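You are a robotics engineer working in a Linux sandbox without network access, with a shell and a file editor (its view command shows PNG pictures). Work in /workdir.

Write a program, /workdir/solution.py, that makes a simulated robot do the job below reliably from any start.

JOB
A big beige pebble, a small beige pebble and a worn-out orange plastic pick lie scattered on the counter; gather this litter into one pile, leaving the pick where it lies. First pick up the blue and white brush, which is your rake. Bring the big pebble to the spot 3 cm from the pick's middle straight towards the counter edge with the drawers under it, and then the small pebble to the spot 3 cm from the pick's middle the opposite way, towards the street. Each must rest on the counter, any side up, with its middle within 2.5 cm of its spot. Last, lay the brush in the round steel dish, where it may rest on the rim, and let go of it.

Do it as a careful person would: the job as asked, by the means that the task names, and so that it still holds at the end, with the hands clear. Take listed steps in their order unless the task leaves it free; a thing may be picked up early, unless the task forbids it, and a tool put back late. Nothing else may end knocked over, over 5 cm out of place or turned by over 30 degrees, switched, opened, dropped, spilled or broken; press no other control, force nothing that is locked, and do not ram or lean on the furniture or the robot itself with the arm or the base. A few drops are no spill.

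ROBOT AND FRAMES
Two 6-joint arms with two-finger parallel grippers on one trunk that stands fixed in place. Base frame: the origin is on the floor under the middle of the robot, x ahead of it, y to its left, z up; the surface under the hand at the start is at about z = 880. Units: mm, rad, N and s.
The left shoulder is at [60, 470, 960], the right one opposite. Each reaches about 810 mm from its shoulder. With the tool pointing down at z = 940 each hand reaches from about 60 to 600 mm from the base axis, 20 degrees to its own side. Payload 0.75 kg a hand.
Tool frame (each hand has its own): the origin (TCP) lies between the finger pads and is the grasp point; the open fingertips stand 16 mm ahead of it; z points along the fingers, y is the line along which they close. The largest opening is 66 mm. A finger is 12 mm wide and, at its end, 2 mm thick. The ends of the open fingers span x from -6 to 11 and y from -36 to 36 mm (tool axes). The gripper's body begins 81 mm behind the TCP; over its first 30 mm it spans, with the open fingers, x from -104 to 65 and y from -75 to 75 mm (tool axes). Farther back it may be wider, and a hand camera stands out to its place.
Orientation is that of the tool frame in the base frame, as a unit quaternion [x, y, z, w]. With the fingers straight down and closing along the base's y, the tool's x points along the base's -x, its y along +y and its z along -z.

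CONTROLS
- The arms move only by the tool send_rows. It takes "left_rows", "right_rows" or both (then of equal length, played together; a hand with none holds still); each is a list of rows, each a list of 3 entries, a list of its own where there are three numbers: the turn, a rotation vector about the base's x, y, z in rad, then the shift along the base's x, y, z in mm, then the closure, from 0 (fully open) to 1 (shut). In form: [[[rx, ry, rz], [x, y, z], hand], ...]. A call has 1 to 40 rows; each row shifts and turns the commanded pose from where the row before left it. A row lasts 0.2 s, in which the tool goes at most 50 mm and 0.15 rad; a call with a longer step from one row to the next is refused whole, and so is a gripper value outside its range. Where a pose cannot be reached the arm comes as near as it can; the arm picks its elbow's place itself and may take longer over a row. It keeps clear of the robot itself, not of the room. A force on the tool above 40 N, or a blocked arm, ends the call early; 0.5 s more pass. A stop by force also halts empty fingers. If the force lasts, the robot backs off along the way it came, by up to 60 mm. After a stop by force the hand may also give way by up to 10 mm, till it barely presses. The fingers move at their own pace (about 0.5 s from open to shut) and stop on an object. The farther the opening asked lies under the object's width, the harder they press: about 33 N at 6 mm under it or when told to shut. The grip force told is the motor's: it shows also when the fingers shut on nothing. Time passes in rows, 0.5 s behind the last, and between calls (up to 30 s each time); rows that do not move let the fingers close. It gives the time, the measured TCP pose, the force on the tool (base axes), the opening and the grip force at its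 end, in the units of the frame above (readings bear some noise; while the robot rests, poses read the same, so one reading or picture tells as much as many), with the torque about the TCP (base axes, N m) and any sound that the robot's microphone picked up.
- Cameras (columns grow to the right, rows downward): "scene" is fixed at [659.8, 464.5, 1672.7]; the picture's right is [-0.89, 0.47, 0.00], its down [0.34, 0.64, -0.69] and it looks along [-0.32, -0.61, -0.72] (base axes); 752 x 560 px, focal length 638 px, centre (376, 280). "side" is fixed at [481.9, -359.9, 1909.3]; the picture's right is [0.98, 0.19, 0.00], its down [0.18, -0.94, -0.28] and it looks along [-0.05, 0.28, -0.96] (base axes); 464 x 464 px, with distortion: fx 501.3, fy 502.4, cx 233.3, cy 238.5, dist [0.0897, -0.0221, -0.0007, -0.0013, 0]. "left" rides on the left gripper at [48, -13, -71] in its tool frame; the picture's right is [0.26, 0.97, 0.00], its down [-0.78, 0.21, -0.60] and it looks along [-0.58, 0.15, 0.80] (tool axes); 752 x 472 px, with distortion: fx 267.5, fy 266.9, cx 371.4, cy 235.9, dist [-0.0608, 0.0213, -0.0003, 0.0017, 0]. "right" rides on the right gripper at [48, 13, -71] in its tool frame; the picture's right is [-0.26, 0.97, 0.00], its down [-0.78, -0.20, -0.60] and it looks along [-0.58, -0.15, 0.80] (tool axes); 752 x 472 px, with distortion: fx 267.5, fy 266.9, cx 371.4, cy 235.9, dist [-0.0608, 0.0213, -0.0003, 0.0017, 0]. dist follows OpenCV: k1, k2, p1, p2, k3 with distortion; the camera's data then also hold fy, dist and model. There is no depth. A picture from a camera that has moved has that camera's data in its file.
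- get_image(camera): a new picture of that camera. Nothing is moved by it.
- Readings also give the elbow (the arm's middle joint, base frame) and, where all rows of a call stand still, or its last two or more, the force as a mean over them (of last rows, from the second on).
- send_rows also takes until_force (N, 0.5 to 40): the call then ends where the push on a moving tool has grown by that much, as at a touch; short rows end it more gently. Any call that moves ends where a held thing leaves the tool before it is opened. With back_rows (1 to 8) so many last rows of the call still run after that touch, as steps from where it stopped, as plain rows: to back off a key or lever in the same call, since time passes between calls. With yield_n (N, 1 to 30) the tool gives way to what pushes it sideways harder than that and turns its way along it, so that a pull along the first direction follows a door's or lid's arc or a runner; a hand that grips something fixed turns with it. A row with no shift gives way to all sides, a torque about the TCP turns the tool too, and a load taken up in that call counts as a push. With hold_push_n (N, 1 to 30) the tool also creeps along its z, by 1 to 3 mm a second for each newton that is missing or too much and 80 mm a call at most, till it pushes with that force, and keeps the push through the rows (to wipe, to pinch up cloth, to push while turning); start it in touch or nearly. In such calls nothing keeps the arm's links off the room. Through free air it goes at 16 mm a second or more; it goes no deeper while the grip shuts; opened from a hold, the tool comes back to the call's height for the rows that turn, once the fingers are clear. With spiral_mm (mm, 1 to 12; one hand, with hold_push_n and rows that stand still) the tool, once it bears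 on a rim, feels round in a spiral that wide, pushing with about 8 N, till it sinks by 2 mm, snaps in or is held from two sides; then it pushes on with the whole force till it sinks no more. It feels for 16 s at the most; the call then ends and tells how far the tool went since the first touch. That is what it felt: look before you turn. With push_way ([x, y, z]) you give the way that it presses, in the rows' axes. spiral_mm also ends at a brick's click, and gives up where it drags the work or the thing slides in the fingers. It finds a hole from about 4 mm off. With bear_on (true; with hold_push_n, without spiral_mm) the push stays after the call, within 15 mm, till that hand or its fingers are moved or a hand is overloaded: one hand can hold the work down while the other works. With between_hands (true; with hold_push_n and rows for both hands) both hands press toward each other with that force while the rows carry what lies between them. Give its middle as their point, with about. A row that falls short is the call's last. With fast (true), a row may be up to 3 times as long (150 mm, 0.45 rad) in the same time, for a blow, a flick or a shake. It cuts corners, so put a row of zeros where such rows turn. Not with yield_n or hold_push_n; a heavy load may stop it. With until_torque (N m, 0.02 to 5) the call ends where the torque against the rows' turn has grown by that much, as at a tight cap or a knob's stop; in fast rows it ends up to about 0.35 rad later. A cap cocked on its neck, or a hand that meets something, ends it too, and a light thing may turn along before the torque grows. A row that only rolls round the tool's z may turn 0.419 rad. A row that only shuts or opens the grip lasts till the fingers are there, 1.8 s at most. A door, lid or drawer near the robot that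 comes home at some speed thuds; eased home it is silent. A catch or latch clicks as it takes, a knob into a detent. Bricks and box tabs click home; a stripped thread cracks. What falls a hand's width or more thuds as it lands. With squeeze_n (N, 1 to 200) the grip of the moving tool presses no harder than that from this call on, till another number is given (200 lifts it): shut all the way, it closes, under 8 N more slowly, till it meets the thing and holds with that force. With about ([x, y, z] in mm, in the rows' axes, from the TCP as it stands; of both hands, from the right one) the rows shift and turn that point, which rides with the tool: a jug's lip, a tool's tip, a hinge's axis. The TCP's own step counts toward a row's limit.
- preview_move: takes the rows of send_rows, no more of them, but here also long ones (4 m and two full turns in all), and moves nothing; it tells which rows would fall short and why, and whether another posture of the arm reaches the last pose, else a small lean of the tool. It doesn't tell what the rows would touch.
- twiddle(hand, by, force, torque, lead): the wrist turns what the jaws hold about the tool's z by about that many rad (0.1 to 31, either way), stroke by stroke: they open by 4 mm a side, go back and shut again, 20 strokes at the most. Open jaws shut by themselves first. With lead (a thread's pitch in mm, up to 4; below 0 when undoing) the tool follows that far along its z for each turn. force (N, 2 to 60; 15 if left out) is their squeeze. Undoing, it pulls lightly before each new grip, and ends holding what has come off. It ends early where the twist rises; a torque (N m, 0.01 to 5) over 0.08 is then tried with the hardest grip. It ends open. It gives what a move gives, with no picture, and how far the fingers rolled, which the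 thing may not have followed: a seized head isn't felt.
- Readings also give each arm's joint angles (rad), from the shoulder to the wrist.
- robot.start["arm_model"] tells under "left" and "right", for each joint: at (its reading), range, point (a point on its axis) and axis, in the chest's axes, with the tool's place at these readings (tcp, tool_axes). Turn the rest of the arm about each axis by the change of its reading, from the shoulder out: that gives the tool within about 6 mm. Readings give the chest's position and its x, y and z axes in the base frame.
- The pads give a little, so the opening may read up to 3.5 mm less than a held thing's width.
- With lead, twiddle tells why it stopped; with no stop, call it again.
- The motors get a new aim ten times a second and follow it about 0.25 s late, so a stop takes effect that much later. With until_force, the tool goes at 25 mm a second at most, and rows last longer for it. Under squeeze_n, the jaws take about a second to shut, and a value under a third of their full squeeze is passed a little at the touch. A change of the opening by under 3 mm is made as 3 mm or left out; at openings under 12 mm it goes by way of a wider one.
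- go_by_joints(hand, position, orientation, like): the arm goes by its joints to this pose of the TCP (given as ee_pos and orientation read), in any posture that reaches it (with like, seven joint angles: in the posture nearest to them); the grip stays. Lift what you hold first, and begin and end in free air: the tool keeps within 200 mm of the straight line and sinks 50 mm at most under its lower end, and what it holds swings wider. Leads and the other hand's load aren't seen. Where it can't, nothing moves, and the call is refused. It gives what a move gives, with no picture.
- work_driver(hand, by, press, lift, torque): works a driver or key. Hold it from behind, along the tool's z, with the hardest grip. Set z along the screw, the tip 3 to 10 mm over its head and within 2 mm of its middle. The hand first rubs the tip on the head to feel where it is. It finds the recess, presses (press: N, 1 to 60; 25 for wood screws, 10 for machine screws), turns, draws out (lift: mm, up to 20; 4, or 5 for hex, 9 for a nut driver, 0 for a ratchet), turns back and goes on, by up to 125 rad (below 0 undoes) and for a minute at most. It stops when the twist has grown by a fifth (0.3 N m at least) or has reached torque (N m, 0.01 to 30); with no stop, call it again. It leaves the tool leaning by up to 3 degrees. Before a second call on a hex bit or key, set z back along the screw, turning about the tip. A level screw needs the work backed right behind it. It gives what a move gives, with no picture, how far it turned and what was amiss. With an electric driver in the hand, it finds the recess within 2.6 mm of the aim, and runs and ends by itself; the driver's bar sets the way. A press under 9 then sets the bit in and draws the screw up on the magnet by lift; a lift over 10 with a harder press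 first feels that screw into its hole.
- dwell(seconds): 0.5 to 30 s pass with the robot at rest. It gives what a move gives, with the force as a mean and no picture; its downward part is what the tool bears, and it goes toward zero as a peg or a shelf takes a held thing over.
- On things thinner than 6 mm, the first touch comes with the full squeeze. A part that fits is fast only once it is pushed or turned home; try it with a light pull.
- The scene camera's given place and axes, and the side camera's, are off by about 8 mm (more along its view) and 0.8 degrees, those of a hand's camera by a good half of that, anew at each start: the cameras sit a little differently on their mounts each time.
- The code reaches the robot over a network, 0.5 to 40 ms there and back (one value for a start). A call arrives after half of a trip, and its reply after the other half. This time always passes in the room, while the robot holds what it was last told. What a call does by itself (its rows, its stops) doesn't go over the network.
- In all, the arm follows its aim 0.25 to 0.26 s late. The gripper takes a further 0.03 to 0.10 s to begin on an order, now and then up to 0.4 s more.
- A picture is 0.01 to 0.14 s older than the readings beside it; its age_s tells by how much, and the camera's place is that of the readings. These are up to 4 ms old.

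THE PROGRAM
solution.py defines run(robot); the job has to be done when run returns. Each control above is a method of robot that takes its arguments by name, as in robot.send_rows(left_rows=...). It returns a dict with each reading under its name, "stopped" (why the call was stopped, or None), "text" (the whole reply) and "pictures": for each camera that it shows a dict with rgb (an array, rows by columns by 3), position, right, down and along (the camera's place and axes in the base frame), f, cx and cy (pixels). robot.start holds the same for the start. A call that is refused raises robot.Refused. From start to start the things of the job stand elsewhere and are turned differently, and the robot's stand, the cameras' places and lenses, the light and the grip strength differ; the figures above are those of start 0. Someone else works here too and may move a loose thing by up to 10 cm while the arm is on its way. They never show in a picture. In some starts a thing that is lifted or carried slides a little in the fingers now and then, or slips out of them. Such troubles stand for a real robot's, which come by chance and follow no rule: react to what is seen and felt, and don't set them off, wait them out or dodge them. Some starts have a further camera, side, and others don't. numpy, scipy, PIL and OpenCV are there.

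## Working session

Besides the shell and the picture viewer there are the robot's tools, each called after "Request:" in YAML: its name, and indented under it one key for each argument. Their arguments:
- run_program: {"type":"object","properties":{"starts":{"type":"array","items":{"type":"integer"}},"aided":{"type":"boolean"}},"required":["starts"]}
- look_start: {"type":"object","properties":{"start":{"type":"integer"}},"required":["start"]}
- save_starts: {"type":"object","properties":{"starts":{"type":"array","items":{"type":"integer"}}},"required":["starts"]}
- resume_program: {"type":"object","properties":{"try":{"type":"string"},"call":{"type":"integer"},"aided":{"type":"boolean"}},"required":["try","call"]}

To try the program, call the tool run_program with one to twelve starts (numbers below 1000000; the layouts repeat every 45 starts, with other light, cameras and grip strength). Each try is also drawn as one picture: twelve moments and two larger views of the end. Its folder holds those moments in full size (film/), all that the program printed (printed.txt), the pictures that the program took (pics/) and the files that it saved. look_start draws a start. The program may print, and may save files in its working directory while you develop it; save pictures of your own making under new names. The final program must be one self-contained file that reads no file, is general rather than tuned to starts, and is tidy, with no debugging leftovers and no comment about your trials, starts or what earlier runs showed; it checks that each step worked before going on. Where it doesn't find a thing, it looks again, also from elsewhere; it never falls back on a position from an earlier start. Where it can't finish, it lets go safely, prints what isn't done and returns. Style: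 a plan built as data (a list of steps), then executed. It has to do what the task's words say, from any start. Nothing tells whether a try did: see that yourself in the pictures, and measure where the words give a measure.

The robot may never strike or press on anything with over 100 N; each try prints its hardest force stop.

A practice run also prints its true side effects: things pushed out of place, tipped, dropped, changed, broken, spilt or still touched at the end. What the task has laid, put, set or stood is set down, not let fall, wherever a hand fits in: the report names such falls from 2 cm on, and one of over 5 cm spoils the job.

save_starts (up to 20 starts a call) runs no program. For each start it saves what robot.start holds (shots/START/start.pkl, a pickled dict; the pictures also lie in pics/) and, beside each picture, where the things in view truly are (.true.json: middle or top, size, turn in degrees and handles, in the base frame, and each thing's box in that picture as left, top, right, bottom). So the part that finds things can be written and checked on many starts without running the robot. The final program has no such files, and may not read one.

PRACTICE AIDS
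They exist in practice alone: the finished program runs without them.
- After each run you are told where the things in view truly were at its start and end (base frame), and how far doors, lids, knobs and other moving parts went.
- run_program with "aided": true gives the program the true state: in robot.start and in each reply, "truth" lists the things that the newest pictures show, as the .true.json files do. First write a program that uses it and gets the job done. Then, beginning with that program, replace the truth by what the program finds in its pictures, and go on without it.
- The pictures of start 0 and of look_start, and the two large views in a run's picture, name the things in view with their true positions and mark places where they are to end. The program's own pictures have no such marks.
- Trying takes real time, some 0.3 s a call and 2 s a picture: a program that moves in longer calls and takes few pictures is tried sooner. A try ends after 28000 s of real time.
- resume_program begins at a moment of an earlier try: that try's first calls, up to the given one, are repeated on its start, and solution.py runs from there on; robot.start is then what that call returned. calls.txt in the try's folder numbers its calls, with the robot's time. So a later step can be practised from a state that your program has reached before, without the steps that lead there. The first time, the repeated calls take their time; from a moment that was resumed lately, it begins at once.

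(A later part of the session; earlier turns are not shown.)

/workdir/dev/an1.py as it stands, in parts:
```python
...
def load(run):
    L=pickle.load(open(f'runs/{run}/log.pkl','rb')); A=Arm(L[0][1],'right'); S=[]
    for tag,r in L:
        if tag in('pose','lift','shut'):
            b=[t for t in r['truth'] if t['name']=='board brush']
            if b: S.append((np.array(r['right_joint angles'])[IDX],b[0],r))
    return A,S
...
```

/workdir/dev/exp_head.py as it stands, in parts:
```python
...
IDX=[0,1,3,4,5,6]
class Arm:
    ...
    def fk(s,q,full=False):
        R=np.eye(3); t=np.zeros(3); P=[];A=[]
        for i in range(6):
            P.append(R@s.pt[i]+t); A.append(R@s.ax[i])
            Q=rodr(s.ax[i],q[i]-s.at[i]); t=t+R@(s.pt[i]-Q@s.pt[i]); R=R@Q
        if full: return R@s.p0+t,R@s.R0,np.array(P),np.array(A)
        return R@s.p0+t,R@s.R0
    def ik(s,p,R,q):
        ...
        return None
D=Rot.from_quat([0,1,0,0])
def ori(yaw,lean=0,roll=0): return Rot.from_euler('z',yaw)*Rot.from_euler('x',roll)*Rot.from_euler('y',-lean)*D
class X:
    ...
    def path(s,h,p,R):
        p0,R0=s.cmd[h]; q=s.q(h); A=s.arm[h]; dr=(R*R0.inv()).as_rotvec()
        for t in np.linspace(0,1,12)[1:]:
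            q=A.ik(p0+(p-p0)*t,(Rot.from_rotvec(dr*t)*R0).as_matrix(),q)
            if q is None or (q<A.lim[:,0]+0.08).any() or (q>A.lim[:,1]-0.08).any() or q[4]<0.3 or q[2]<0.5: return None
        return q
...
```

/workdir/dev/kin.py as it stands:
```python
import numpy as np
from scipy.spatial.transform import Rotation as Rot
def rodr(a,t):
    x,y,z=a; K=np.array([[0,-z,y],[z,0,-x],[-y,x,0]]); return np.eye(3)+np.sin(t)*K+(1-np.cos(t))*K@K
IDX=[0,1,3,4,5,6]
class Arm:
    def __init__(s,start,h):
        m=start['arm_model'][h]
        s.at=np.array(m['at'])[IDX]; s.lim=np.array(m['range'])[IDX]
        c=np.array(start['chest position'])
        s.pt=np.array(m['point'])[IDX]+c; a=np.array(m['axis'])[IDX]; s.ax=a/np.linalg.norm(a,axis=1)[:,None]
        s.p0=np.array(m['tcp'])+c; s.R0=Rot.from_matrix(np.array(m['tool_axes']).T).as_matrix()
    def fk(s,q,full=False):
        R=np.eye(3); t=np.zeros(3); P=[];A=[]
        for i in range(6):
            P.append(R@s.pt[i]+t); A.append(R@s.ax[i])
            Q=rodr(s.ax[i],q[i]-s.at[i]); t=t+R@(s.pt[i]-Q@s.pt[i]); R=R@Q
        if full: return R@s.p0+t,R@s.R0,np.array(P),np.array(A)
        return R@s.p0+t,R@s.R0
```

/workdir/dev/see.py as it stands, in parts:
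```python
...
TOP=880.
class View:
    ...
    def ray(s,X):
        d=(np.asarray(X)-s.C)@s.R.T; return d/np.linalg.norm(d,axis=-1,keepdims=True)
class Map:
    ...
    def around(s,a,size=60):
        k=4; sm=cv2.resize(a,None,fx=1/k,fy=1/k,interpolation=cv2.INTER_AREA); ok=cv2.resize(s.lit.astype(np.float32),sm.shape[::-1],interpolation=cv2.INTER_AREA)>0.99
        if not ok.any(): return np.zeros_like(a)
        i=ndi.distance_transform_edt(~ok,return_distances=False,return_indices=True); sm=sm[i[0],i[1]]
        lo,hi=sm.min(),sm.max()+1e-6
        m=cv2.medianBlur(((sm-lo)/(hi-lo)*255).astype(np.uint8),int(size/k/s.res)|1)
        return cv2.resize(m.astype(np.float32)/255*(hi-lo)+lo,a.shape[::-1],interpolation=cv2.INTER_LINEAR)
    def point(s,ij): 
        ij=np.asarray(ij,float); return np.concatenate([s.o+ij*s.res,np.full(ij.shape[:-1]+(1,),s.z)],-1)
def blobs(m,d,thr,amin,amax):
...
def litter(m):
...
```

```bash
cd /workdir; cat >> dev/see.py <<'E'
def kind(o):
    if o['free']<0.9 or o['ev'][1]>2.6*o['ev'][0]: return None
    if o['r']>0.3 and o['y']>0.3 and 200<o['area']<520 and o['ry']<0.14: return 'pick'
    if 0.13<o['y']<0.32 and 0.03<o['r']<0.19 and o['ry']<0.075 and 170<o['area']<750: return 'pebble'
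def blue(m):
    d=cv2.GaussianBlur(m.around(m.yellow)-m.yellow,(0,0),0.7); d[m.lum<0.12*m.white]=0
    out=[]
    for o in blobs(m,d,0.3,400,2200):
        P=m.point(o['ij'])[:,:2]; c=P.mean(0); w,V=np.linalg.eigh(np.cov(P.T)); u=V[:,1]
        s=(P-c)@u; t=(P-c)@V[:,0]
        o['u']=u; o['len']=np.ptp(s); o['s']=(s.min(),s.max()); o['skew']=(s**3).mean()/s.std()**3
        out.append(o)
    return out
def line_fit(P,tol=2.0,rng=np.random.default_rng(0)):
    best=None
    if len(P)<20: return None
    for _ in range(200):
        a,b=P[rng.integers(len(P),size=2)]; d=b-a
        if abs(d[1])<40 or abs(d[0]/d[1])>0.25: continue
        e=np.abs(P[:,0]-a[0]-(P[:,1]-a[1])*d[0]/d[1])<tol
        if best is None or e.sum()>best.sum(): best=e
    if best is None or best.sum()<25: return None
    Q=P[best]; k=np.polyfit(Q[:,1],Q[:,0],1); ys=np.percentile(Q[:,1],[5,95])
    return np.c_[np.polyval(k,ys),ys,[TOP,TOP]],best.sum()
def seam(m,x0,w=70):
    L=cv2.GaussianBlur(m.lum,(0,0),sigmaX=2,sigmaY=0.8); a=np.roll(L,6,0); b=np.roll(L,-6,0)
    r=(np.minimum(a,b)-L)/(np.maximum(a,b)+1); ok=ndi.binary_erosion(m.seen,iterations=7)&np.roll(m.lit,6,0)&np.roll(m.lit,-6,0)&(m.steep>0.35)
    pk=(r>0.08)&ok&(r>=np.roll(r,1,0))&(r>np.roll(r,-1,0)); pk[:,::3]=False; pk[:,1::3]=False
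    P=m.point(np.argwhere(pk))[:,:2]; return line_fit(P[np.abs(P[:,0]-x0)<w])
def edge(m,x0,w=70):
    L=cv2.GaussianBlur(m.lum,(0,0),sigmaX=2,sigmaY=0.8); a=np.roll(L,4,0); b=np.roll(L,-4,0); g=np.roll(L,-1,0)-np.roll(L,1,0)
    ok=ndi.binary_erosion(m.seen,iterations=7)&np.roll(m.lit,-6,0)&(a<0.6*b)&(m.steep>0.35)&(g>0.1*b)
    pk=ok&(g>=np.roll(g,1,0))&(g>np.roll(g,-1,0)); pk[:,::3]=False; pk[:,1::3]=False
    P=m.point(np.argwhere(pk))[:,:2]; return line_fit(P[np.abs(P[:,0]-x0)<w])
E
cat > dev/t2.py <<'E'
import sys; sys.path.insert(0,'dev')
from see import *; from kin import *; import pickle
np.set_printoptions(suppress=True,precision=1,linewidth=200)
rows=pickle.load(open('dev/rows.pkl','rb'))
for r in rows:
    k=kind(dict(area=r[5],y=r[6],r=r[7],ry=r[9],free=r[10],ev=r[11:13]))
    if (k and r[2]=='-') or (not k and r[2]!='-' and r[1]=='scene'): print(k,r[:3],np.round(r[3:],2).tolist())
for run in ['007_start2','007_start17','007_start20','007_start26']:
    L=pickle.load(open(f'runs/{run}/log.pkl','rb')); A=Arm(L[0][1],'right'); T=L[0][1]['truth']
    ex=[t for t in T if t['name']=='repair counter'][0]['centre'][0]-405.5
    F=[]
    for i,(tag,r) in enumerate(L):
        if tag=='pic' and 'right' in r['pictures']:
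            v=View(r['pictures']['right']); rd=L[i-1][1]
            f=dict(q=np.array(rd['right_joint angles'])[IDX],p=np.array(rd['right_ee_pos']),Q=Rot.from_quat(rd['right_orientation']).as_matrix(),R=v.R,C=v.C,F=rd['right_wrist_force'],M=rd['right_moment'],cmd=rd['cmd'],pts=[],lines=[])
            m=Map(v,884)
            for o in litter(m):
                k=kind(o)
                if k and o['free']>0.99 and o['steep']>0.45: f['pts'].append((k,v.ray(o['p']),o['area'],o['p']))
            for o in blue(m):
                if o['free']>0.99 and 60<o['len']<100: f['pts'].append(('blue',v.ray(o['p']),o['len'],o['p']))
            m=Map(v,880)
            for n,fn,x0 in(('edge',edge,ex),('seam',seam,ex+280)):
                l=fn(m,x0)
                if l and np.ptp(l[0][:,1])>80: f['lines'].append((n,v.ray(l[0]),l[0]))
            F.append(f)
    pickle.dump((L[0][1]['arm_model'],{k:L[0][1][k] for k in('arm_model','chest position')},T,F),open(f'dev/feat_{run}.pkl','wb'))
    print(run,np.mean([len(f['pts']) for f in F]),np.mean([len(f['lines']) for f in F]))
E
time python3 dev/t2.py
```

```text
pebble (0, 'left', '-') [404.64, 196.98, 207.0, 0.2, 0.12, 0.77, 0.06, 1.0, 3.43, 4.87, 0.45]
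pebble (0, 'side', '-') [260.73, 169.79, 452.0, 0.18, 0.04, 0.96, 0.04, 1.0, 5.0, 9.55, 0.89]
pebble (0, 'side', '-') [262.46, 233.07, 433.0, 0.19, 0.04, 0.92, 0.05, 1.0, 5.28, 8.98, 0.87]
pebble (1, 'left', '-') [266.64, 73.5, 450.0, 0.24, 0.14, 0.84, 0.06, 1.0, 4.91, 9.39, 0.68]
pebble (1, 'left', '-') [272.1, 128.45, 489.0, 0.22, 0.13, 0.86, 0.05, 1.0, 4.91, 10.68, 0.66]
pebble (1, 'side', '-') [269.68, 76.06, 457.0, 0.19, 0.1, 0.89, 0.05, 0.99, 5.55, 12.07, 0.89]
pebble (2, 'side', '-') [462.46, 55.85, 171.0, 0.24, 0.11, 0.76, 0.03, 1.0, 3.2, 4.3, 0.74]
pebble (3, 'left', '-') [460.93, 179.19, 280.0, 0.22, 0.14, 0.85, 0.07, 1.0, 4.01, 5.63, 0.41]
pebble (5, 'left', '-') [265.92, 136.55, 452.0, 0.24, 0.14, 0.73, 0.06, 0.98, 4.62, 10.56, 0.67]
pebble (5, 'left', '-') [266.24, 81.07, 452.0, 0.27, 0.15, 0.76, 0.06, 0.99, 4.67, 9.66, 0.68]
pebble (5, 'left', '-') [429.84, 135.25, 190.0, 0.23, 0.13, 0.87, 0.06, 0.98, 3.82, 4.01, 0.48]
pebble (5, 'side', '-') [270.46, 71.58, 468.0, 0.2, 0.1, 0.95, 0.06, 0.99, 4.81, 9.87, 0.76]
pebble (5, 'side', '-') [270.7, 139.13, 436.0, 0.2, 0.09, 0.93, 0.06, 1.0, 4.92, 8.31, 0.74]
pebble (6, 'left', '-') [408.04, 217.04, 193.0, 0.23, 0.15, 0.76, 0.06, 1.0, 3.78, 4.14, 0.47]
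pebble (6, 'side', '-') [266.94, 175.6, 402.0, 0.18, 0.1, 0.95, 0.04, 1.0, 4.55, 8.59, 0.96]
pebble (6, 'side', '-') [268.78, 239.77, 419.0, 0.19, 0.09, 0.9, 0.04, 1.0, 4.82, 8.8, 0.94]
pebble (7, 'left', '-') [262.72, 157.65, 538.0, 0.21, 0.12, 0.8, 0.04, 1.0, 5.45, 11.6, 0.64]
pebble (7, 'left', '-') [263.93, 101.96, 452.0, 0.25, 0.14, 0.77, 0.06, 1.0, 4.78, 9.14, 0.66]
pebble (7, 'left', '-') [420.52, 164.83, 201.0, 0.2, 0.13, 0.86, 0.06, 1.0, 3.68, 4.38, 0.49]
pebble (7, 'side', '-') [424.63, 70.4, 172.0, 0.22, 0.12, 0.93, 0.05, 0.92, 2.86, 4.82, 0.86]
pebble (9, 'side', '-') [461.73, 58.74, 196.0, 0.21, 0.1, 0.98, 0.03, 1.0, 3.69, 4.27, 0.89]
None (10, 'scene', 'big') [-2.25, 28.75, 582.0, 0.21, 0.09, 0.88, 0.04, 0.86, 5.51, 8.5, 0.46]
pebble (10, 'side', '-') [463.96, 65.03, 196.0, 0.19, 0.1, 0.82, 0.04, 1.0, 3.3, 4.79, 0.7]
None (11, 'scene', 'big') [101.95, 131.86, 784.0, 0.19, 0.07, 0.94, 0.03, 1.0, 6.23, 10.21, 0.4]
pebble (11, 'scene', '-') [454.33, 19.79, 175.0, 0.24, 0.1, 0.67, 0.04, 1.0, 2.69, 5.35, 0.39]
pebble (11, 'left', '-') [458.95, 145.98, 196.0, 0.27, 0.16, 0.68, 0.05, 0.99, 3.68, 4.31, 0.51]
pebble (11, 'left', '-') [554.64, 177.29, 244.0, 0.16, 0.16, 0.89, 0.04, 1.0, 3.46, 7.09, 0.43]
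pebble (13, 'left', '-') [290.98, 61.58, 577.0, 0.22, 0.15, 0.78, 0.06, 1.0, 5.43, 10.02, 0.58]
pebble (13, 'left', '-') [292.45, 117.37, 531.0, 0.21, 0.14, 0.77, 0.07, 1.0, 4.95, 10.01, 0.58]
pebble (13, 'left', '-') [486.29, 109.89, 285.0, 0.23, 0.15, 0.83, 0.05, 1.0, 4.22, 5.4, 0.41]
pebble (13, 'side', '-') [265.74, 76.54, 596.0, 0.23, 0.11, 0.93, 0.07, 0.99, 5.36, 9.66, 0.54]
pebble (15, 'left', '-') [385.56, 216.81, 185.0, 0.19, 0.12, 0.71, 0.05, 1.0, 3.28, 4.55, 0.46]
pebble (18, 'left', '-') [418.53, 143.24, 186.0, 0.23, 0.14, 0.78, 0.06, 0.98, 3.62, 4.16, 0.49]
pebble (18, 'side', '-') [264.95, 80.44, 568.0, 0.21, 0.08, 0.88, 0.06, 0.98, 5.79, 12.41, 0.82]
pebble (19, 'left', '-') [434.3, 230.54, 184.0, 0.17, 0.11, 0.78, 0.05, 1.0, 3.47, 4.27, 0.45]
pebble (20, 'left', '-') [433.04, 204.34, 246.0, 0.19, 0.13, 0.95, 0.06, 1.0, 3.93, 5.02, 0.45]
pebble (21, 'side', '-') [470.45, -1.19, 202.0, 0.14, 0.07, 0.88, 0.03, 1.0, 3.38, 4.78, 0.72]
pebble (22, 'left', '-') [432.78, 154.71, 210.0, 0.25, 0.15, 0.88, 0.07, 1.0, 3.9, 4.32, 0.48]
pebble (22, 'side', '-') [259.75, 134.32, 462.0, 0.18, 0.11, 0.9, 0.06, 1.0, 4.92, 9.52, 0.73]
pebble (22, 'side', '-') [452.7, 0.26, 172.0, 0.15, 0.08, 0.85, 0.03, 1.0, 3.12, 4.47, 0.7]
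pebble (27, 'left', '-') [477.16, 200.98, 289.0, 0.22, 0.14, 0.83, 0.07, 1.0, 4.18, 5.56, 0.4]
pebble (27, 'side', '-') [267.26, 121.76, 365.0, 0.19, 0.08, 0.9, 0.04, 1.0, 4.4, 9.15, 0.95]
None (29, 'scene', 'ora') [242.32, -47.27, 361.0, 0.55, 0.5, 0.74, 0.03, 0.86, 5.13, 6.09, 0.89]
pebble (29, 'left', '-') [270.56, 50.38, 558.0, 0.24, 0.15, 0.81, 0.06, 0.99, 5.28, 10.12, 0.6]
None (30, 'scene', 'big') [54.55, 125.72, 791.0, 0.19, 0.08, 0.55, 0.05, 0.68, 5.71, 11.2, 0.33]
pebble (30, 'scene', '-') [468.53, 59.55, 238.0, 0.21, 0.1, 0.88, 0.04, 0.91, 3.3, 5.93, 0.47]
pebble (31, 'left', '-') [235.59, 84.57, 403.0, 0.28, 0.16, 0.77, 0.06, 0.99, 4.48, 9.53, 0.72]
pick (32, 'right', '-') [330.57, -555.45, 394.0, 0.43, 0.88, 0.55, 0.05, 0.93, 3.88, 8.18, 0.72]
pebble (33, 'left', '-') [270.32, 128.5, 504.0, 0.23, 0.12, 0.78, 0.06, 1.0, 5.32, 9.69, 0.6]
pebble (33, 'left', '-') [433.92, 179.15, 268.0, 0.18, 0.11, 0.92, 0.05, 1.0, 3.78, 5.68, 0.44]
pebble (33, 'side', '-') [512.79, 176.65, 288.0, 0.13, 0.13, 0.3, 0.04, 1.0, 3.98, 6.6, 0.65]
pebble (34, 'left', '-') [271.89, 153.89, 489.0, 0.24, 0.15, 0.8, 0.07, 0.99, 5.08, 9.84, 0.66]
pebble (35, 'side', '-') [423.22, -266.86, 612.0, 0.14, 0.03, 1.02, 0.07, 1.0, 4.83, 10.82, 0.6]
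pebble (36, 'left', '-') [438.99, 185.63, 174.0, 0.28, 0.16, 0.63, 0.05, 0.96, 3.4, 4.13, 0.52]
pebble (36, 'side', '-') [409.87, -219.51, 533.0, 0.13, 0.04, 1.02, 0.07, 1.0, 4.33, 10.29, 0.64]
pebble (37, 'left', '-') [268.87, 193.76, 485.0, 0.24, 0.14, 0.75, 0.06, 1.0, 4.86, 10.15, 0.66]
pebble (37, 'left', '-') [270.43, 138.47, 462.0, 0.26, 0.15, 0.79, 0.05, 0.99, 4.74, 9.64, 0.66]
pebble (37, 'left', '-') [430.61, 194.87, 199.0, 0.23, 0.14, 0.9, 0.06, 1.0, 3.69, 4.33, 0.48]
pebble (38, 'left', '-') [448.31, 133.71, 234.0, 0.21, 0.13, 0.91, 0.07, 0.99, 3.87, 4.84, 0.47]
pebble (39, 'left', '-') [420.77, 257.05, 206.0, 0.21, 0.13, 0.81, 0.06, 1.0, 3.39, 4.89, 0.42]
pebble (41, 'left', '-') [460.32, 105.57, 217.0, 0.23, 0.14, 0.89, 0.06, 1.0, 4.05, 4.29, 0.46]
pick (42, 'right', '-') [352.57, -553.78, 483.0, 0.43, 0.83, 0.55, 0.06, 0.95, 3.93, 9.92, 0.65]
pebble (42, 'left', '-') [420.06, 126.74, 187.0, 0.22, 0.13, 0.86, 0.05, 1.0, 3.7, 4.05, 0.49]
pebble (43, 'side', '-') [469.76, 59.13, 185.0, 0.18, 0.07, 0.82, 0.03, 1.0, 3.22, 4.63, 0.76]
None (44, 'scene', 'big') [72.77, 69.4, 1000.0, 0.2, 0.09, 0.49, 0.03, 1.0, 6.43, 12.53, 0.28]
pebble (46, 'left', '-') [264.34, 73.89, 460.0, 0.24, 0.13, 0.8, 0.06, 0.99, 4.84, 10.52, 0.77]
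pebble (46, 'side', '-') [274.38, 60.62, 424.0, 0.19, 0.1, 0.91, 0.05, 0.99, 4.76, 9.22, 0.94]
pebble (46, 'side', '-') [276.23, 124.09, 413.0, 0.19, 0.08, 0.88, 0.04, 0.99, 4.59, 8.92, 0.93]
pick (48, 'right', '-') [336.12, -513.7, 445.0, 0.44, 0.87, 0.56, 0.07, 1.0, 3.84, 9.34, 0.66]
pebble (51, 'left', '-') [435.05, 224.82, 185.0, 0.17, 0.1, 0.84, 0.04, 1.0, 3.66, 4.07, 0.51]
pebble (52, 'left', '-') [258.5, 104.55, 468.0, 0.24, 0.13, 0.76, 0.06, 1.0, 4.92, 9.23, 0.61]
pebble (52, 'left', '-') [411.42, 168.68, 215.0, 0.2, 0.12, 0.87, 0.05, 1.0, 3.58, 4.81, 0.45]
pebble (52, 'side', '-') [464.59, -2.04, 190.0, 0.15, 0.07, 0.82, 0.03, 1.0, 3.13, 4.88, 0.7]
pebble (53, 'left', '-') [386.08, 198.37, 181.0, 0.19, 0.13, 0.83, 0.05, 1.0, 3.48, 4.16, 0.51]
pebble (53, 'side', '-') [469.01, 52.67, 175.0, 0.17, 0.08, 0.79, 0.03, 1.0, 3.05, 4.6, 0.67]
pick (55, 'right', '-') [348.41, -521.97, 489.0, 0.36, 0.76, 0.59, 0.07, 0.92, 4.08, 9.65, 0.65]
pebble (56, 'left', '-') [468.36, 158.25, 202.0, 0.24, 0.14, 0.89, 0.05, 1.0, 3.71, 4.41, 0.5]
pebble (56, 'left', '-') [473.21, 212.24, 211.0, 0.14, 0.06, 0.82, 0.04, 1.0, 2.68, 6.76, 0.49]
pebble (58, 'right', '-') [375.58, 139.38, 197.0, 0.16, 0.09, 0.99, 0.04, 0.95, 3.16, 7.65, 0.48]
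pebble (58, 'right', '-') [385.08, 137.76, 182.0, 0.25, 0.14, 0.85, 0.06, 1.0, 3.67, 4.05, 0.47]
pebble (58, 'left', '-') [492.16, 115.84, 296.0, 0.25, 0.14, 0.85, 0.06, 1.0, 4.35, 5.44, 0.4]
007_start2 1.825 1.8
007_start17 1.325 1.325
007_start20 2.55 1.8
007_start26 2.325 1.775
real	0m32.228s
user	0m30.260s
sys	0m2.912s
```

```bash
cd /workdir; cat > dev/t3.py <<'E'
import sys; sys.path.insert(0,'dev')
from kin import *; import pickle
from scipy.optimize import least_squares
np.set_printoptions(suppress=True,precision=2,linewidth=200)
def grav(A,q):
    p,R,P,ax=A.fk(q,True)
    M=[(0.8,(P[1]+P[2])/2,1),(0.32,(P[2]+P[3])/2,2),(0.41,(P[3]+P[4])/2,3),(0.12,(P[4]+P[5])/2,4),(0.7,p+R@[-8,0,-95],5)]
    t=np.zeros(6)
    for m,c,k in M:
        for i in range(k+1): t[i]+=np.dot(np.cross((c-P[i])/1000,[0,0,-9.81*m]),ax[i])
    return t
def fit(run,use,verbose=True,fixlm=True):
    _,st,T,F=pickle.load(open(f'dev/feat_{run}.pkl','rb')); A=Arm(st,'right')
    b=[t for t in T if t['name']=='board brush'][0]; u=np.array([np.cos(np.radians(b['yaw'])),np.sin(np.radians(b['yaw'])),0])
    LM=[('pebble',np.array(t['centre'],float)+[0,0,0.3]) for t in T if t['name']=='pebble']+[('pick',np.array(t['centre'])+[1.5,0,0.9]) for t in T if 'pick' in t['name']]+[('blue',np.r_[(np.array(b['centre'])-u*24)[:2],885.5])]
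    ex=[t for t in T if t['name']=='repair counter'][0]['centre'][0]-405.5
    Rm=Rot.from_matrix([f['Q'].T@f['R'].T for f in F]).mean().as_matrix(); Cm=np.mean([f['Q'].T@(f['C']-f['p']) for f in F],0)
    for f in F:
        f['q']=A.ik(f['C']-f['R'].T@Rm.T@Cm,Rot.from_matrix(f['R'].T@Rm.T).as_matrix(),f['q']); f['g']=grav(A,f['q'])
        p,R,P,ax=A.fk(f['q'],True); J=np.r_[np.cross(ax,p-P).T/1000,ax.T]; f['tau']=J.T@np.r_[f['F'],f['M']]
    names=dict(off=6,mount=6,comp=6,sgn=6,fr=6,lm=8,ln=2,base=6,ecc=12,gain=6,tool=6); sig=dict(off=[0.05]*6,mount=[0.008]*3+[4]*3,comp=[0.01,0.01,0.01,0.05,0.05,0.05],sgn=[0.02]*6,fr=[0.01]*6,lm=[1.5]*8,ln=[5,10],base=[0.01]*3+[10]*3,ecc=[0.02]*12,gain=[0.02]*6,tool=[0.05]*3+[10]*3)
    use=list(use)+['lm','ln']; S=np.concatenate([sig[n] for n in use])
    def unp(x):
        d={n:np.zeros(k) for n,k in names.items()}; i=0
        for n in use: d[n]=(x*S)[i:i+names[n]]; i+=names[n]
        return d
    def cam(f,d):
        q=f['q']; q=q+d['off']+d['comp']*f['g']+d['sgn']*np.tanh(f['g']/[1,.3,.3,.05,.05,.02])+d['fr']*f['tau']+d['ecc'][:6]*np.sin(q)+d['ecc'][6:]*np.cos(q)+d['gain']*(q-A.at)
        p,R=A.fk(q); B=Rot.from_rotvec(d['base'][:3]).as_matrix(); p=B@(p-A.pt[1])+A.pt[1]+d['base'][3:]; R=B@R
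        p=p+R@d['tool'][3:]; R=R@Rot.from_rotvec(d['tool'][:3]).as_matrix()
        f['tp'],f['tR']=p,R
        return (R@Rot.from_rotvec(d['mount'][:3]).as_matrix()@Rm).T,p+R@(Cm+d['mount'][3:])
    def res(x,assoc=False,gate=0):
        d=unp(x); out=[]
        for f in F:
            R,C=cam(f,d)
            if assoc:
                f['as']=[]
                for k,ray,_,_ in f['pts']:
                    w=ray@R; X=C+w*(884-C[2])/w[2]; c=sorted((np.linalg.norm(X-l),i) for i,(n,l) in enumerate(LM) if n==k)
                    if c[0][0]<gate and (len(c)<2 or c[1][0]>2*c[0][0]): f['as'].append((ray,c[0][1]))
            for ray,i in f['as']:
                X=LM[i][1]+np.r_[d['lm'][2*i:2*i+2],0]; e=R@(X-C); e=e/np.linalg.norm(e)-ray; out+=list(e[:2]*300)
            for n,rays,_ in f['lines']:
                x0=ex+d['ln'][0] if n=='edge' else ex+280+d['ln'][1]
                nn=np.cross([0,1,0],np.array([x0,0,880])-C); nn/=np.linalg.norm(nn); out+=list(rays@R@nn*300)
        return np.r_[out,x*0.7]
    x=np.zeros(len(S))
    for gate,fs in((60,8),(25,3),(15,1.5)):
        res(x,True,gate); x=least_squares(res,x,loss='cauchy',f_scale=fs,max_nfev=12).x
    r=res(x)[:-len(x)]; d=unp(x)
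    print(run,use[:-2],'n',len(r),'med %.2f p90 %.2f'%(np.median(np.abs(r)),np.percentile(np.abs(r),90)))
    if verbose:
        for n in use: print('   ',n,np.degrees(d[n]) if n in('off','comp','sgn','fr','ecc','gain') else np.r_[np.degrees(d[n][:3]),d[n][3:]] if n in('mount','base','tool') else d[n])
        E=np.array([np.r_[f['tp']-A.fk(f['q'])[0],np.degrees(Rot.from_matrix(f['tR']@A.fk(f['q'])[1].T).as_rotvec())] for f in F]); print('    tcp err mean',E.mean(0),'sd',E.std(0))
    return d,F
if __name__=='__main__':
  for run in sys.argv[1].split(','):
    for use in sys.argv[2:]: fit('007_start'+run,use.split('+'))
E
python3 - <<'E'
s=open('/workdir/dev/exp_head.py').read()
i=s.index('    def ik('); j=s.index('D=Rot.from_quat')
open('/workdir/dev/kin.py','a').write(s[i:j])
E
time python3 dev/t3.py 2,20,26 off+mount off+mount+comp
```

```text
007_start2 ['off', 'mount'] n 290 med 0.19 p90 0.59
    off [-1.39 -0.1  -0.48  4.28 -2.15 -0.46]
    mount [-0.01 -0.07  0.    4.84 -0.27 -3.46]
    lm [11.24  1.83 11.28  2.16 12.21  1.94  0.68  5.2 ]
    ln [13.5  -5.19]
    tcp err mean [ 2.37  9.    3.84  4.43  1.68 -1.2 ] sd [3.64 1.2  3.39 0.44 1.42 0.78]
007_start2 ['off', 'mount', 'comp'] n 290 med 0.19 p90 0.59
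    off [-1.39 -0.09 -0.16  4.28 -2.18 -0.46]
    mount [-0.02 -0.05  0.    4.79 -0.29 -3.63]
    comp [ 0.   -0.   -0.08 -0.06  0.08 -0.96]
    lm [11.26  1.82 11.31  2.17 12.22  1.94  0.68  5.19]
    ln [13.5  -5.19]
    tcp err mean [ 2.38  9.01  3.71  4.43  1.68 -1.2 ] sd [3.62 1.18 3.42 0.44 1.41 0.79]
007_start20 ['off', 'mount'] n 306 med 0.18 p90 0.94
    off [ 0.7   0.17 -0.29 -1.72 -1.65 -1.07]
    mount [-0.11 -0.15  0.   -4.27 -5.02  5.53]
    lm [ 5.06  0.31  4.95  0.25  6.14  0.37 -0.   -0.  ]
    ln [  7.95 -12.19]
    tcp err mean [ 3.99  5.83  1.1   0.42 -2.31  2.06] sd [1.08 1.51 1.43 0.39 0.27 0.43]
007_start20 ['off', 'mount', 'comp'] n 306 med 0.16 p90 0.92
    off [ 0.73 -0.23 -0.15 -1.75 -1.66 -1.07]
    mount [-0.13 -0.15  0.01 -4.36 -5.07  6.08]
    comp [0.   0.03 0.01 0.26 0.04 1.02]
    lm [ 4.45 -0.29  4.31 -0.31  5.61 -0.28 -0.    0.  ]
    ln [  7.46 -12.86]
    tcp err mean [ 3.3   5.16  1.53  0.42 -2.31  2.09] sd [0.99 1.47 1.44 0.4  0.3  0.43]
007_start26 ['off', 'mount'] n 322 med 0.28 p90 0.91
    off [-1.    0.39 -0.27  3.14 -1.03 -1.63]
    mount [-0.03 -0.1  -0.05  2.58  1.22 -6.  ]
    lm [ 4.85  0.92  5.04  1.    5.43  1.14  1.21 11.88]
    ln [  7.26 -13.84]
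    tcp err mean [ 0.89  5.16 -1.42  2.36  1.76  0.47] sd [1.76 0.62 1.97 0.52 0.66 0.54]
007_start26 ['off', 'mount', 'comp'] n 322 med 0.23 p90 0.88
    off [-1.01  0.52 -0.95  3.15 -1.09 -1.62]
    mount [-0.03 -0.04 -0.05  2.5   1.24 -7.01]
    comp [ 0.   -0.01  0.19 -0.31 -0.5   2.42]
    lm [ 5.06  0.99  5.22  1.1   5.66  1.18  1.42 11.91]
    ln [  7.39 -13.61]
    tcp err mean [ 1.21  5.4  -2.23  2.35  1.75  0.45] sd [1.73 0.65 1.97 0.54 0.63 0.55]
real	0m32.341s
user	0m33.505s
sys	0m0.087s
```

```bash
cd /workdir; sed -i 's/return np.r_\[out,x\*0.7\]/o=np.array(out); return np.r_[o\/(1+(o\/FS[0])**2)**0.25,x*0.3]/; s/x=least_squares(res,x,loss=.cauchy.,f_scale=fs,max_nfev=12).x/FS[0]=fs; x=least_squares(res,x,max_nfev=12).x/; s/^def grav/FS=[1]\ndef grav/; s/lm=\[1.5\]\*8,ln=\[5,10\]/lm=[0.4]*4+[1,1,10,10],ln=[5,30]/; s/(60,8),(25,3),(15,1.5)/(60,4),(25,1),(15,0.5)/' dev/t3.py; time python3 dev/t3.py 2,20,26,17 off+mount off+mount+base off+mount+base+comp+sgn+fr
```

```text
007_start2 ['off', 'mount'] n 290 med 0.40 p90 0.88
    off [-0.77 -0.67  0.31  4.34 -2.26  0.02]
    mount [-0.05 -0.21  0.02  6.01 -0.59 -2.98]
    lm [ 3.63  1.18  3.53  1.41  5.05  1.57 -5.3   5.82]
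    ln [  6.89 -12.86]
    tcp err mean [-3.25  9.28  3.72  4.41  1.86 -1.06] sd [3.55 1.44 3.45 0.42 1.37 0.8 ]
007_start2 ['off', 'mount', 'base'] n 290 med 0.18 p90 0.47
    off [-1.33  0.16 -0.58  4.24 -2.14 -0.46]
    mount [ 0.02 -0.03  0.    4.65 -0.09 -3.64]
    base [  0.23  -0.08  -0.05 -11.56  -2.35  -0.51]
    lm [ -0.06  -0.16  -0.05   0.16   0.85  -0.05 -10.6    3.35]
    ln [  2.33 -16.66]
    tcp err mean [-8.91  6.82  3.57  4.5   1.68 -1.19] sd [3.71 1.25 3.35 0.46 1.38 0.78]
007_start2 ['off', 'mount', 'base', 'comp', 'sgn', 'fr'] n 290 med 0.14 p90 0.43
    off [-1.29  0.15 -0.25  4.26 -2.17 -0.42]
    mount [ 0.01 -0.02  0.    4.64 -0.09 -4.24]
    base [  0.17  -0.05  -0.05 -11.21  -2.41  -0.79]
    comp [ 0.   -0.01 -0.07 -0.01 -0.06 -0.24]
    sgn [-0.    0.02 -0.04 -0.02  0.01 -0.05]
    fr [ 0.    0.    0.    0.05 -0.01  0.06]
    lm [ -0.04  -0.17  -0.07   0.18   0.82  -0.06 -10.58   3.41]
    ln [  2.33 -16.72]
    tcp err mean [-8.79  6.92  3.02  4.48  1.7  -1.2 ] sd [3.69 1.21 3.39 0.45 1.37 0.78]
007_start20 ['off', 'mount'] n 306 med 0.22 p90 0.71
    off [ 0.98  0.02 -0.12 -1.7  -1.71 -0.91]
    mount [-0.12 -0.17  0.02 -4.15 -5.02  5.83]
    lm [ 2.88  1.25  2.76  1.3   3.95  1.11 -0.   -0.  ]
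    ln [  6.28 -14.13]
    tcp err mean [ 1.94  6.55  1.34  0.48 -2.31  2.19] sd [1.17 1.34 1.3  0.39 0.25 0.44]
007_start20 ['off', 'mount', 'base'] n 328 med 0.16 p90 0.60
    off [ 0.67  0.16 -0.27 -1.75 -1.69 -1.13]
    mount [-0.09 -0.17  0.01 -4.2  -4.94  5.28]
    base [ 0.07  0.15  0.03 -5.11 -0.44  0.24]
    lm [-0.05  0.01 -0.15 -0.02  1.01  0.02 12.22  4.6 ]
    ln [  3.14 -17.5 ]
    tcp err mean [-0.89  5.3   1.08  0.48 -2.19  2.11] sd [1.1  1.54 1.5  0.39 0.27 0.44]
007_start20 ['off', 'mount', 'base', 'comp', 'sgn', 'fr'] n 328 med 0.15 p90 0.59
    off [ 0.67  0.01  0.04 -1.77 -1.66 -1.13]
    mount [-0.12 -0.17  0.01 -4.26 -4.99  5.9 ]
    base [ 0.1   0.1   0.03 -4.89  0.06  0.64]
    comp [ 0.    0.02 -0.06  0.31  0.12 -0.13]
    sgn [0.   0.   0.01 0.   0.01 0.07]
    fr [ 0.02 -0.01  0.01 -0.01 -0.01  0.09]
    lm [-0.04 -0.01 -0.16  0.    1.04  0.   12.2   4.61]
    ln [  3.17 -17.5 ]
    tcp err mean [-1.02  5.3   1.69  0.45 -2.19  2.11] sd [1.08 1.56 1.58 0.41 0.29 0.43]
007_start26 ['off', 'mount'] n 322 med 0.28 p90 0.69
    off [-0.78  0.22 -0.05  3.18 -1.02 -1.51]
    mount [-0.07 -0.17 -0.04  2.94  1.15 -5.58]
    lm [ 1.79  1.09  2.44  1.29  2.92  1.67 -1.06 12.21]
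    ln [  4.77 -16.55]
    tcp err mean [-1.17  5.53 -1.27  2.36  1.83  0.57] sd [1.71 0.69 1.97 0.52 0.65 0.54]
007_start26 ['off', 'mount', 'base'] n 322 med 0.17 p90 0.47
    off [-1.02  0.44 -0.02  3.22 -1.27 -1.62]
    mount [-0.05 -0.08 -0.05  2.64  1.3  -5.25]
    base [-0.09 -0.83 -0.04 -6.17 -0.84 -1.03]
    lm [-0.05 -0.07 -0.06  0.03  0.72  0.16 -3.96 10.87]
    ln [  2.53 -17.01]
    tcp err mean [-6.    4.26 -0.81  2.26  1.02  0.41] sd [2.01 0.78 2.43 0.53 0.66 0.56]
007_start26 ['off', 'mount', 'base', 'comp', 'sgn', 'fr'] n 322 med 0.15 p90 0.47
    off [-1.04  0.66 -0.24  3.21 -1.24 -1.63]
    mount [-0.05 -0.08 -0.05  2.63  1.31 -5.5 ]
    base [-0.05 -0.83 -0.04 -6.57 -1.16 -0.95]
    comp [ 0.   -0.02  0.03 -0.19  0.02  0.04]
    sgn [-0.    0.11 -0.04  0.02 -0.01  0.04]
    fr [-0.   -0.    0.   -0.01  0.    0.11]
    lm [-0.03 -0.04 -0.08  0.01  0.75  0.08 -3.95 10.92]
    ln [  2.51 -16.99]
    tcp err mean [-5.9   4.3  -1.    2.26  1.05  0.4 ] sd [2.03 0.8  2.42 0.55 0.64 0.56]
007_start17 ['off', 'mount'] n 200 med 0.24 p90 0.62
    off [ 0.58  0.06  0.11 -1.44 -0.18 -0.35]
    mount [ 0.34 -0.15 -0.02 -2.34  0.47 -0.79]
    lm [  0.01   0.05   0.09  -0.07   0.94  -0.4    3.23 -12.44]
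    ln [  2.66 -16.99]
    tcp err mean [-0.05  0.65 -0.47 -0.84 -1.18  0.91] sd [0.53 0.47 0.98 0.17 0.14 0.21]
007_start17 ['off', 'mount', 'base'] n 200 med 0.22 p90 0.62
    off [ 0.49 -0.46  0.11 -1.45 -0.14 -0.41]
    mount [ 0.31 -0.22 -0.02 -2.13  0.35 -0.5 ]
    base [-0.42  0.21  0.02 -0.79  0.71 -0.17]
    lm [ -0.1    0.11  -0.04  -0.03   0.78  -0.36   2.97 -12.63]
    ln [  2.49 -16.99]
    tcp err mean [-0.46  0.8  -0.21 -0.9  -1.24  0.89] sd [0.5  0.42 0.97 0.21 0.1  0.21]
007_start17 ['off', 'mount', 'base', 'comp', 'sgn', 'fr'] n 200 med 0.19 p90 0.58
    off [ 0.49 -0.1  -0.04 -1.44 -0.25 -0.4 ]
    mount [ 0.31 -0.23 -0.02 -2.08  0.41  0.61]
    base [-0.34  0.08  0.02 -1.17  0.03  0.95]
    comp [-0.   -0.02  0.03  0.19  0.02  0.06]
    sgn [-0.   -0.02 -0.01 -0.02  0.05  0.01]
    fr [-0.01  0.01 -0.01  0.05  0.02  0.5 ]
    lm [ -0.21   0.06   0.07   0.03   0.77  -0.41   3.15 -12.82]
    ln [  2.76 -16.89]
    tcp err mean [-0.79  0.64  0.76 -0.88 -1.31  0.9 ] sd [0.52 0.54 0.99 0.22 0.1  0.21]
real	1m22.809s
user	1m33.921s
sys	0m0.094s
```

```bash
cd /workdir; cat > dev/t4.py <<'E'
import sys; sys.path.insert(0,'dev')
from t3 import *
import cv2
W=np.full((4*250,6*270,3),255,np.uint8)
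for k,run in enumerate(['2','17','20','26']):
    L=pickle.load(open(f'runs/007_start{run}/log.pkl','rb')); A=Arm(L[0][1],'right')
    prev=(np.array(L[0][1]['right_ee_pos']),Rot.from_quat(L[0][1]['right_orientation'])); D=[]
    for tag,r in L:
        if tag!='pose': continue
        q=np.array(r['right_joint angles'])[IDX]; _,p,Q=r['cmd']; Q=Rot.from_quat(Q)
        qc=A.ik(p,Q.as_matrix(),q)
        dr=(Q*prev[1].inv()).as_rotvec(); t=0.75
        qp=A.ik(prev[0]+(p-prev[0])*t,(Rot.from_rotvec(dr*t)*prev[1]).as_matrix(),qc)
        prev=(p,Q)
        pp,R,P,ax=A.fk(q,True); J=np.r_[np.cross(ax,pp-P).T/1000,ax.T]; tau=J.T@np.r_[r['right_wrist_force'],r['right_moment']]
        D.append((q-qc,qc-qp,grav(A,q),tau,q))
    E,V,G,T,Qs=map(np.array,zip(*D))
    for j in range(6):
        ok=np.abs(V[:,j])>0.02
        X=np.c_[np.ones(ok.sum()),np.sign(V[ok,j]),G[ok,j]-G[:,j].mean(),np.sign(V[ok,j])*(np.abs(G[ok,j])-np.abs(G[:,j]).mean())]
        if j==0: X=X[:,:2]
        c=np.linalg.lstsq(X,np.degrees(E[ok,j]),rcond=None)[0]; 
        print(run,j,c,'res %.2f'%np.std(np.degrees(E[ok,j])-X@c),'g %.2f+-%.2f'%(G[:,j].mean(),G[:,j].std()),'k',np.polyfit(np.degrees(E[:,j]),T[:,j],1))
        ox,oy=j*270+135,k*250+125
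        cv2.line(W,(ox-130,oy),(ox+130,oy),(200,200,200)); cv2.line(W,(ox,oy-120),(ox,oy+120),(200,200,200))
        for e,v,g in zip(E[:,j],V[:,j],G[:,j]):
            a=(g-G[:,j].min())/(np.ptp(G[:,j])+1e-9)
            cv2.circle(W,(int(ox+np.clip(np.degrees(v)*15,-130,130)),int(oy-np.clip(np.degrees(e)*70,-120,120))),3,(int(255*(1-a)),0,int(255*a)),-1)
cv2.imwrite('view/a.png',W)
E
python3 dev/t4.py
```

```text
2 0 [-0.02 -0.08] res 0.51 g 0.00+-0.00 k [0.36 0.06]
2 1 [ 0.28 -1.06  0.18 -0.16] res 0.40 g 5.72+-1.72 k [-0.97  1.03]
2 2 [ 0.43 -0.69 -0.08  1.08] res 0.52 g 3.75+-0.16 k [ 4.95 -1.28]
2 3 [ 0.25 -0.45 -3.14 -0.49] res 0.73 g 0.05+-0.18 k [ 0.03 -0.03]
2 4 [ 0.1  -0.31 -0.82 -2.54] res 0.73 g 0.07+-0.15 k [-1.9   0.79]
2 5 [-0.18 -0.14 28.71 16.16] res 0.68 g 0.00+-0.01 k [0.01 0.  ]
17 0 [-0.31 -0.03] res 0.39 g 0.00+-0.00 k [0.7  0.02]
17 1 [ 0.31 -1.14 -0.02 -0.18] res 0.56 g 7.19+-0.99 k [-0.75  1.62]
17 2 [ 1.02 -0.77  0.76 -3.09] res 1.09 g 3.82+-0.15 k [ 2.33 -0.73]
17 3 [ 0.51 -0.34 -2.28  0.61] res 0.56 g 0.10+-0.17 k [0.11 0.01]
17 4 [-0.3  -0.39  1.41 -2.16] res 0.84 g 0.13+-0.12 k [-1.61  0.59]
17 5 [-0.42  0.11 12.36 21.02] res 0.42 g -0.00+-0.01 k [-0. -0.]
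20 0 [0.09 0.02] res 0.32 g 0.00+-0.00 k [0.23 0.07]
20 1 [ 0.35 -1.04  0.18 -0.1 ] res 0.36 g 5.95+-1.24 k [-0.36  0.82]
20 2 [ 0.55 -0.52 -0.5   0.65] res 0.47 g 3.70+-0.15 k [ 4.77 -2.31]
20 3 [-0.17 -0.22 -2.56 -0.15] res 0.57 g 0.09+-0.15 k [0.06 0.06]
20 4 [ 0.18 -0.35 -0.09  1.26] res 0.55 g 0.04+-0.14 k [-2.23  0.38]
20 5 [ 0.07 -0.03 25.96  0.61] res 0.41 g -0.00+-0.01 k [ 0.02 -0.  ]
26 0 [-0.04 -0.08] res 0.33 g 0.00+-0.00 k [0.3  0.05]
26 1 [ 0.27 -0.93  0.25  0.05] res 0.67 g 6.23+-1.22 k [-0.55  1.24]
26 2 [ 0.12 -0.55  1.34 -3.16] res 1.19 g 3.79+-0.13 k [1.72 1.29]
26 3 [ 0.35 -0.17 -1.59  1.11] res 0.61 g 0.05+-0.16 k [0.03 0.03]
26 4 [ 0.41 -0.14  0.91 -2.58] res 1.09 g 0.11+-0.11 k [-0.66  1.06]
26 5 [-0.1  -0.08 19.16 33.72] res 0.43 g -0.00+-0.01 k [0.02 0.01]
```

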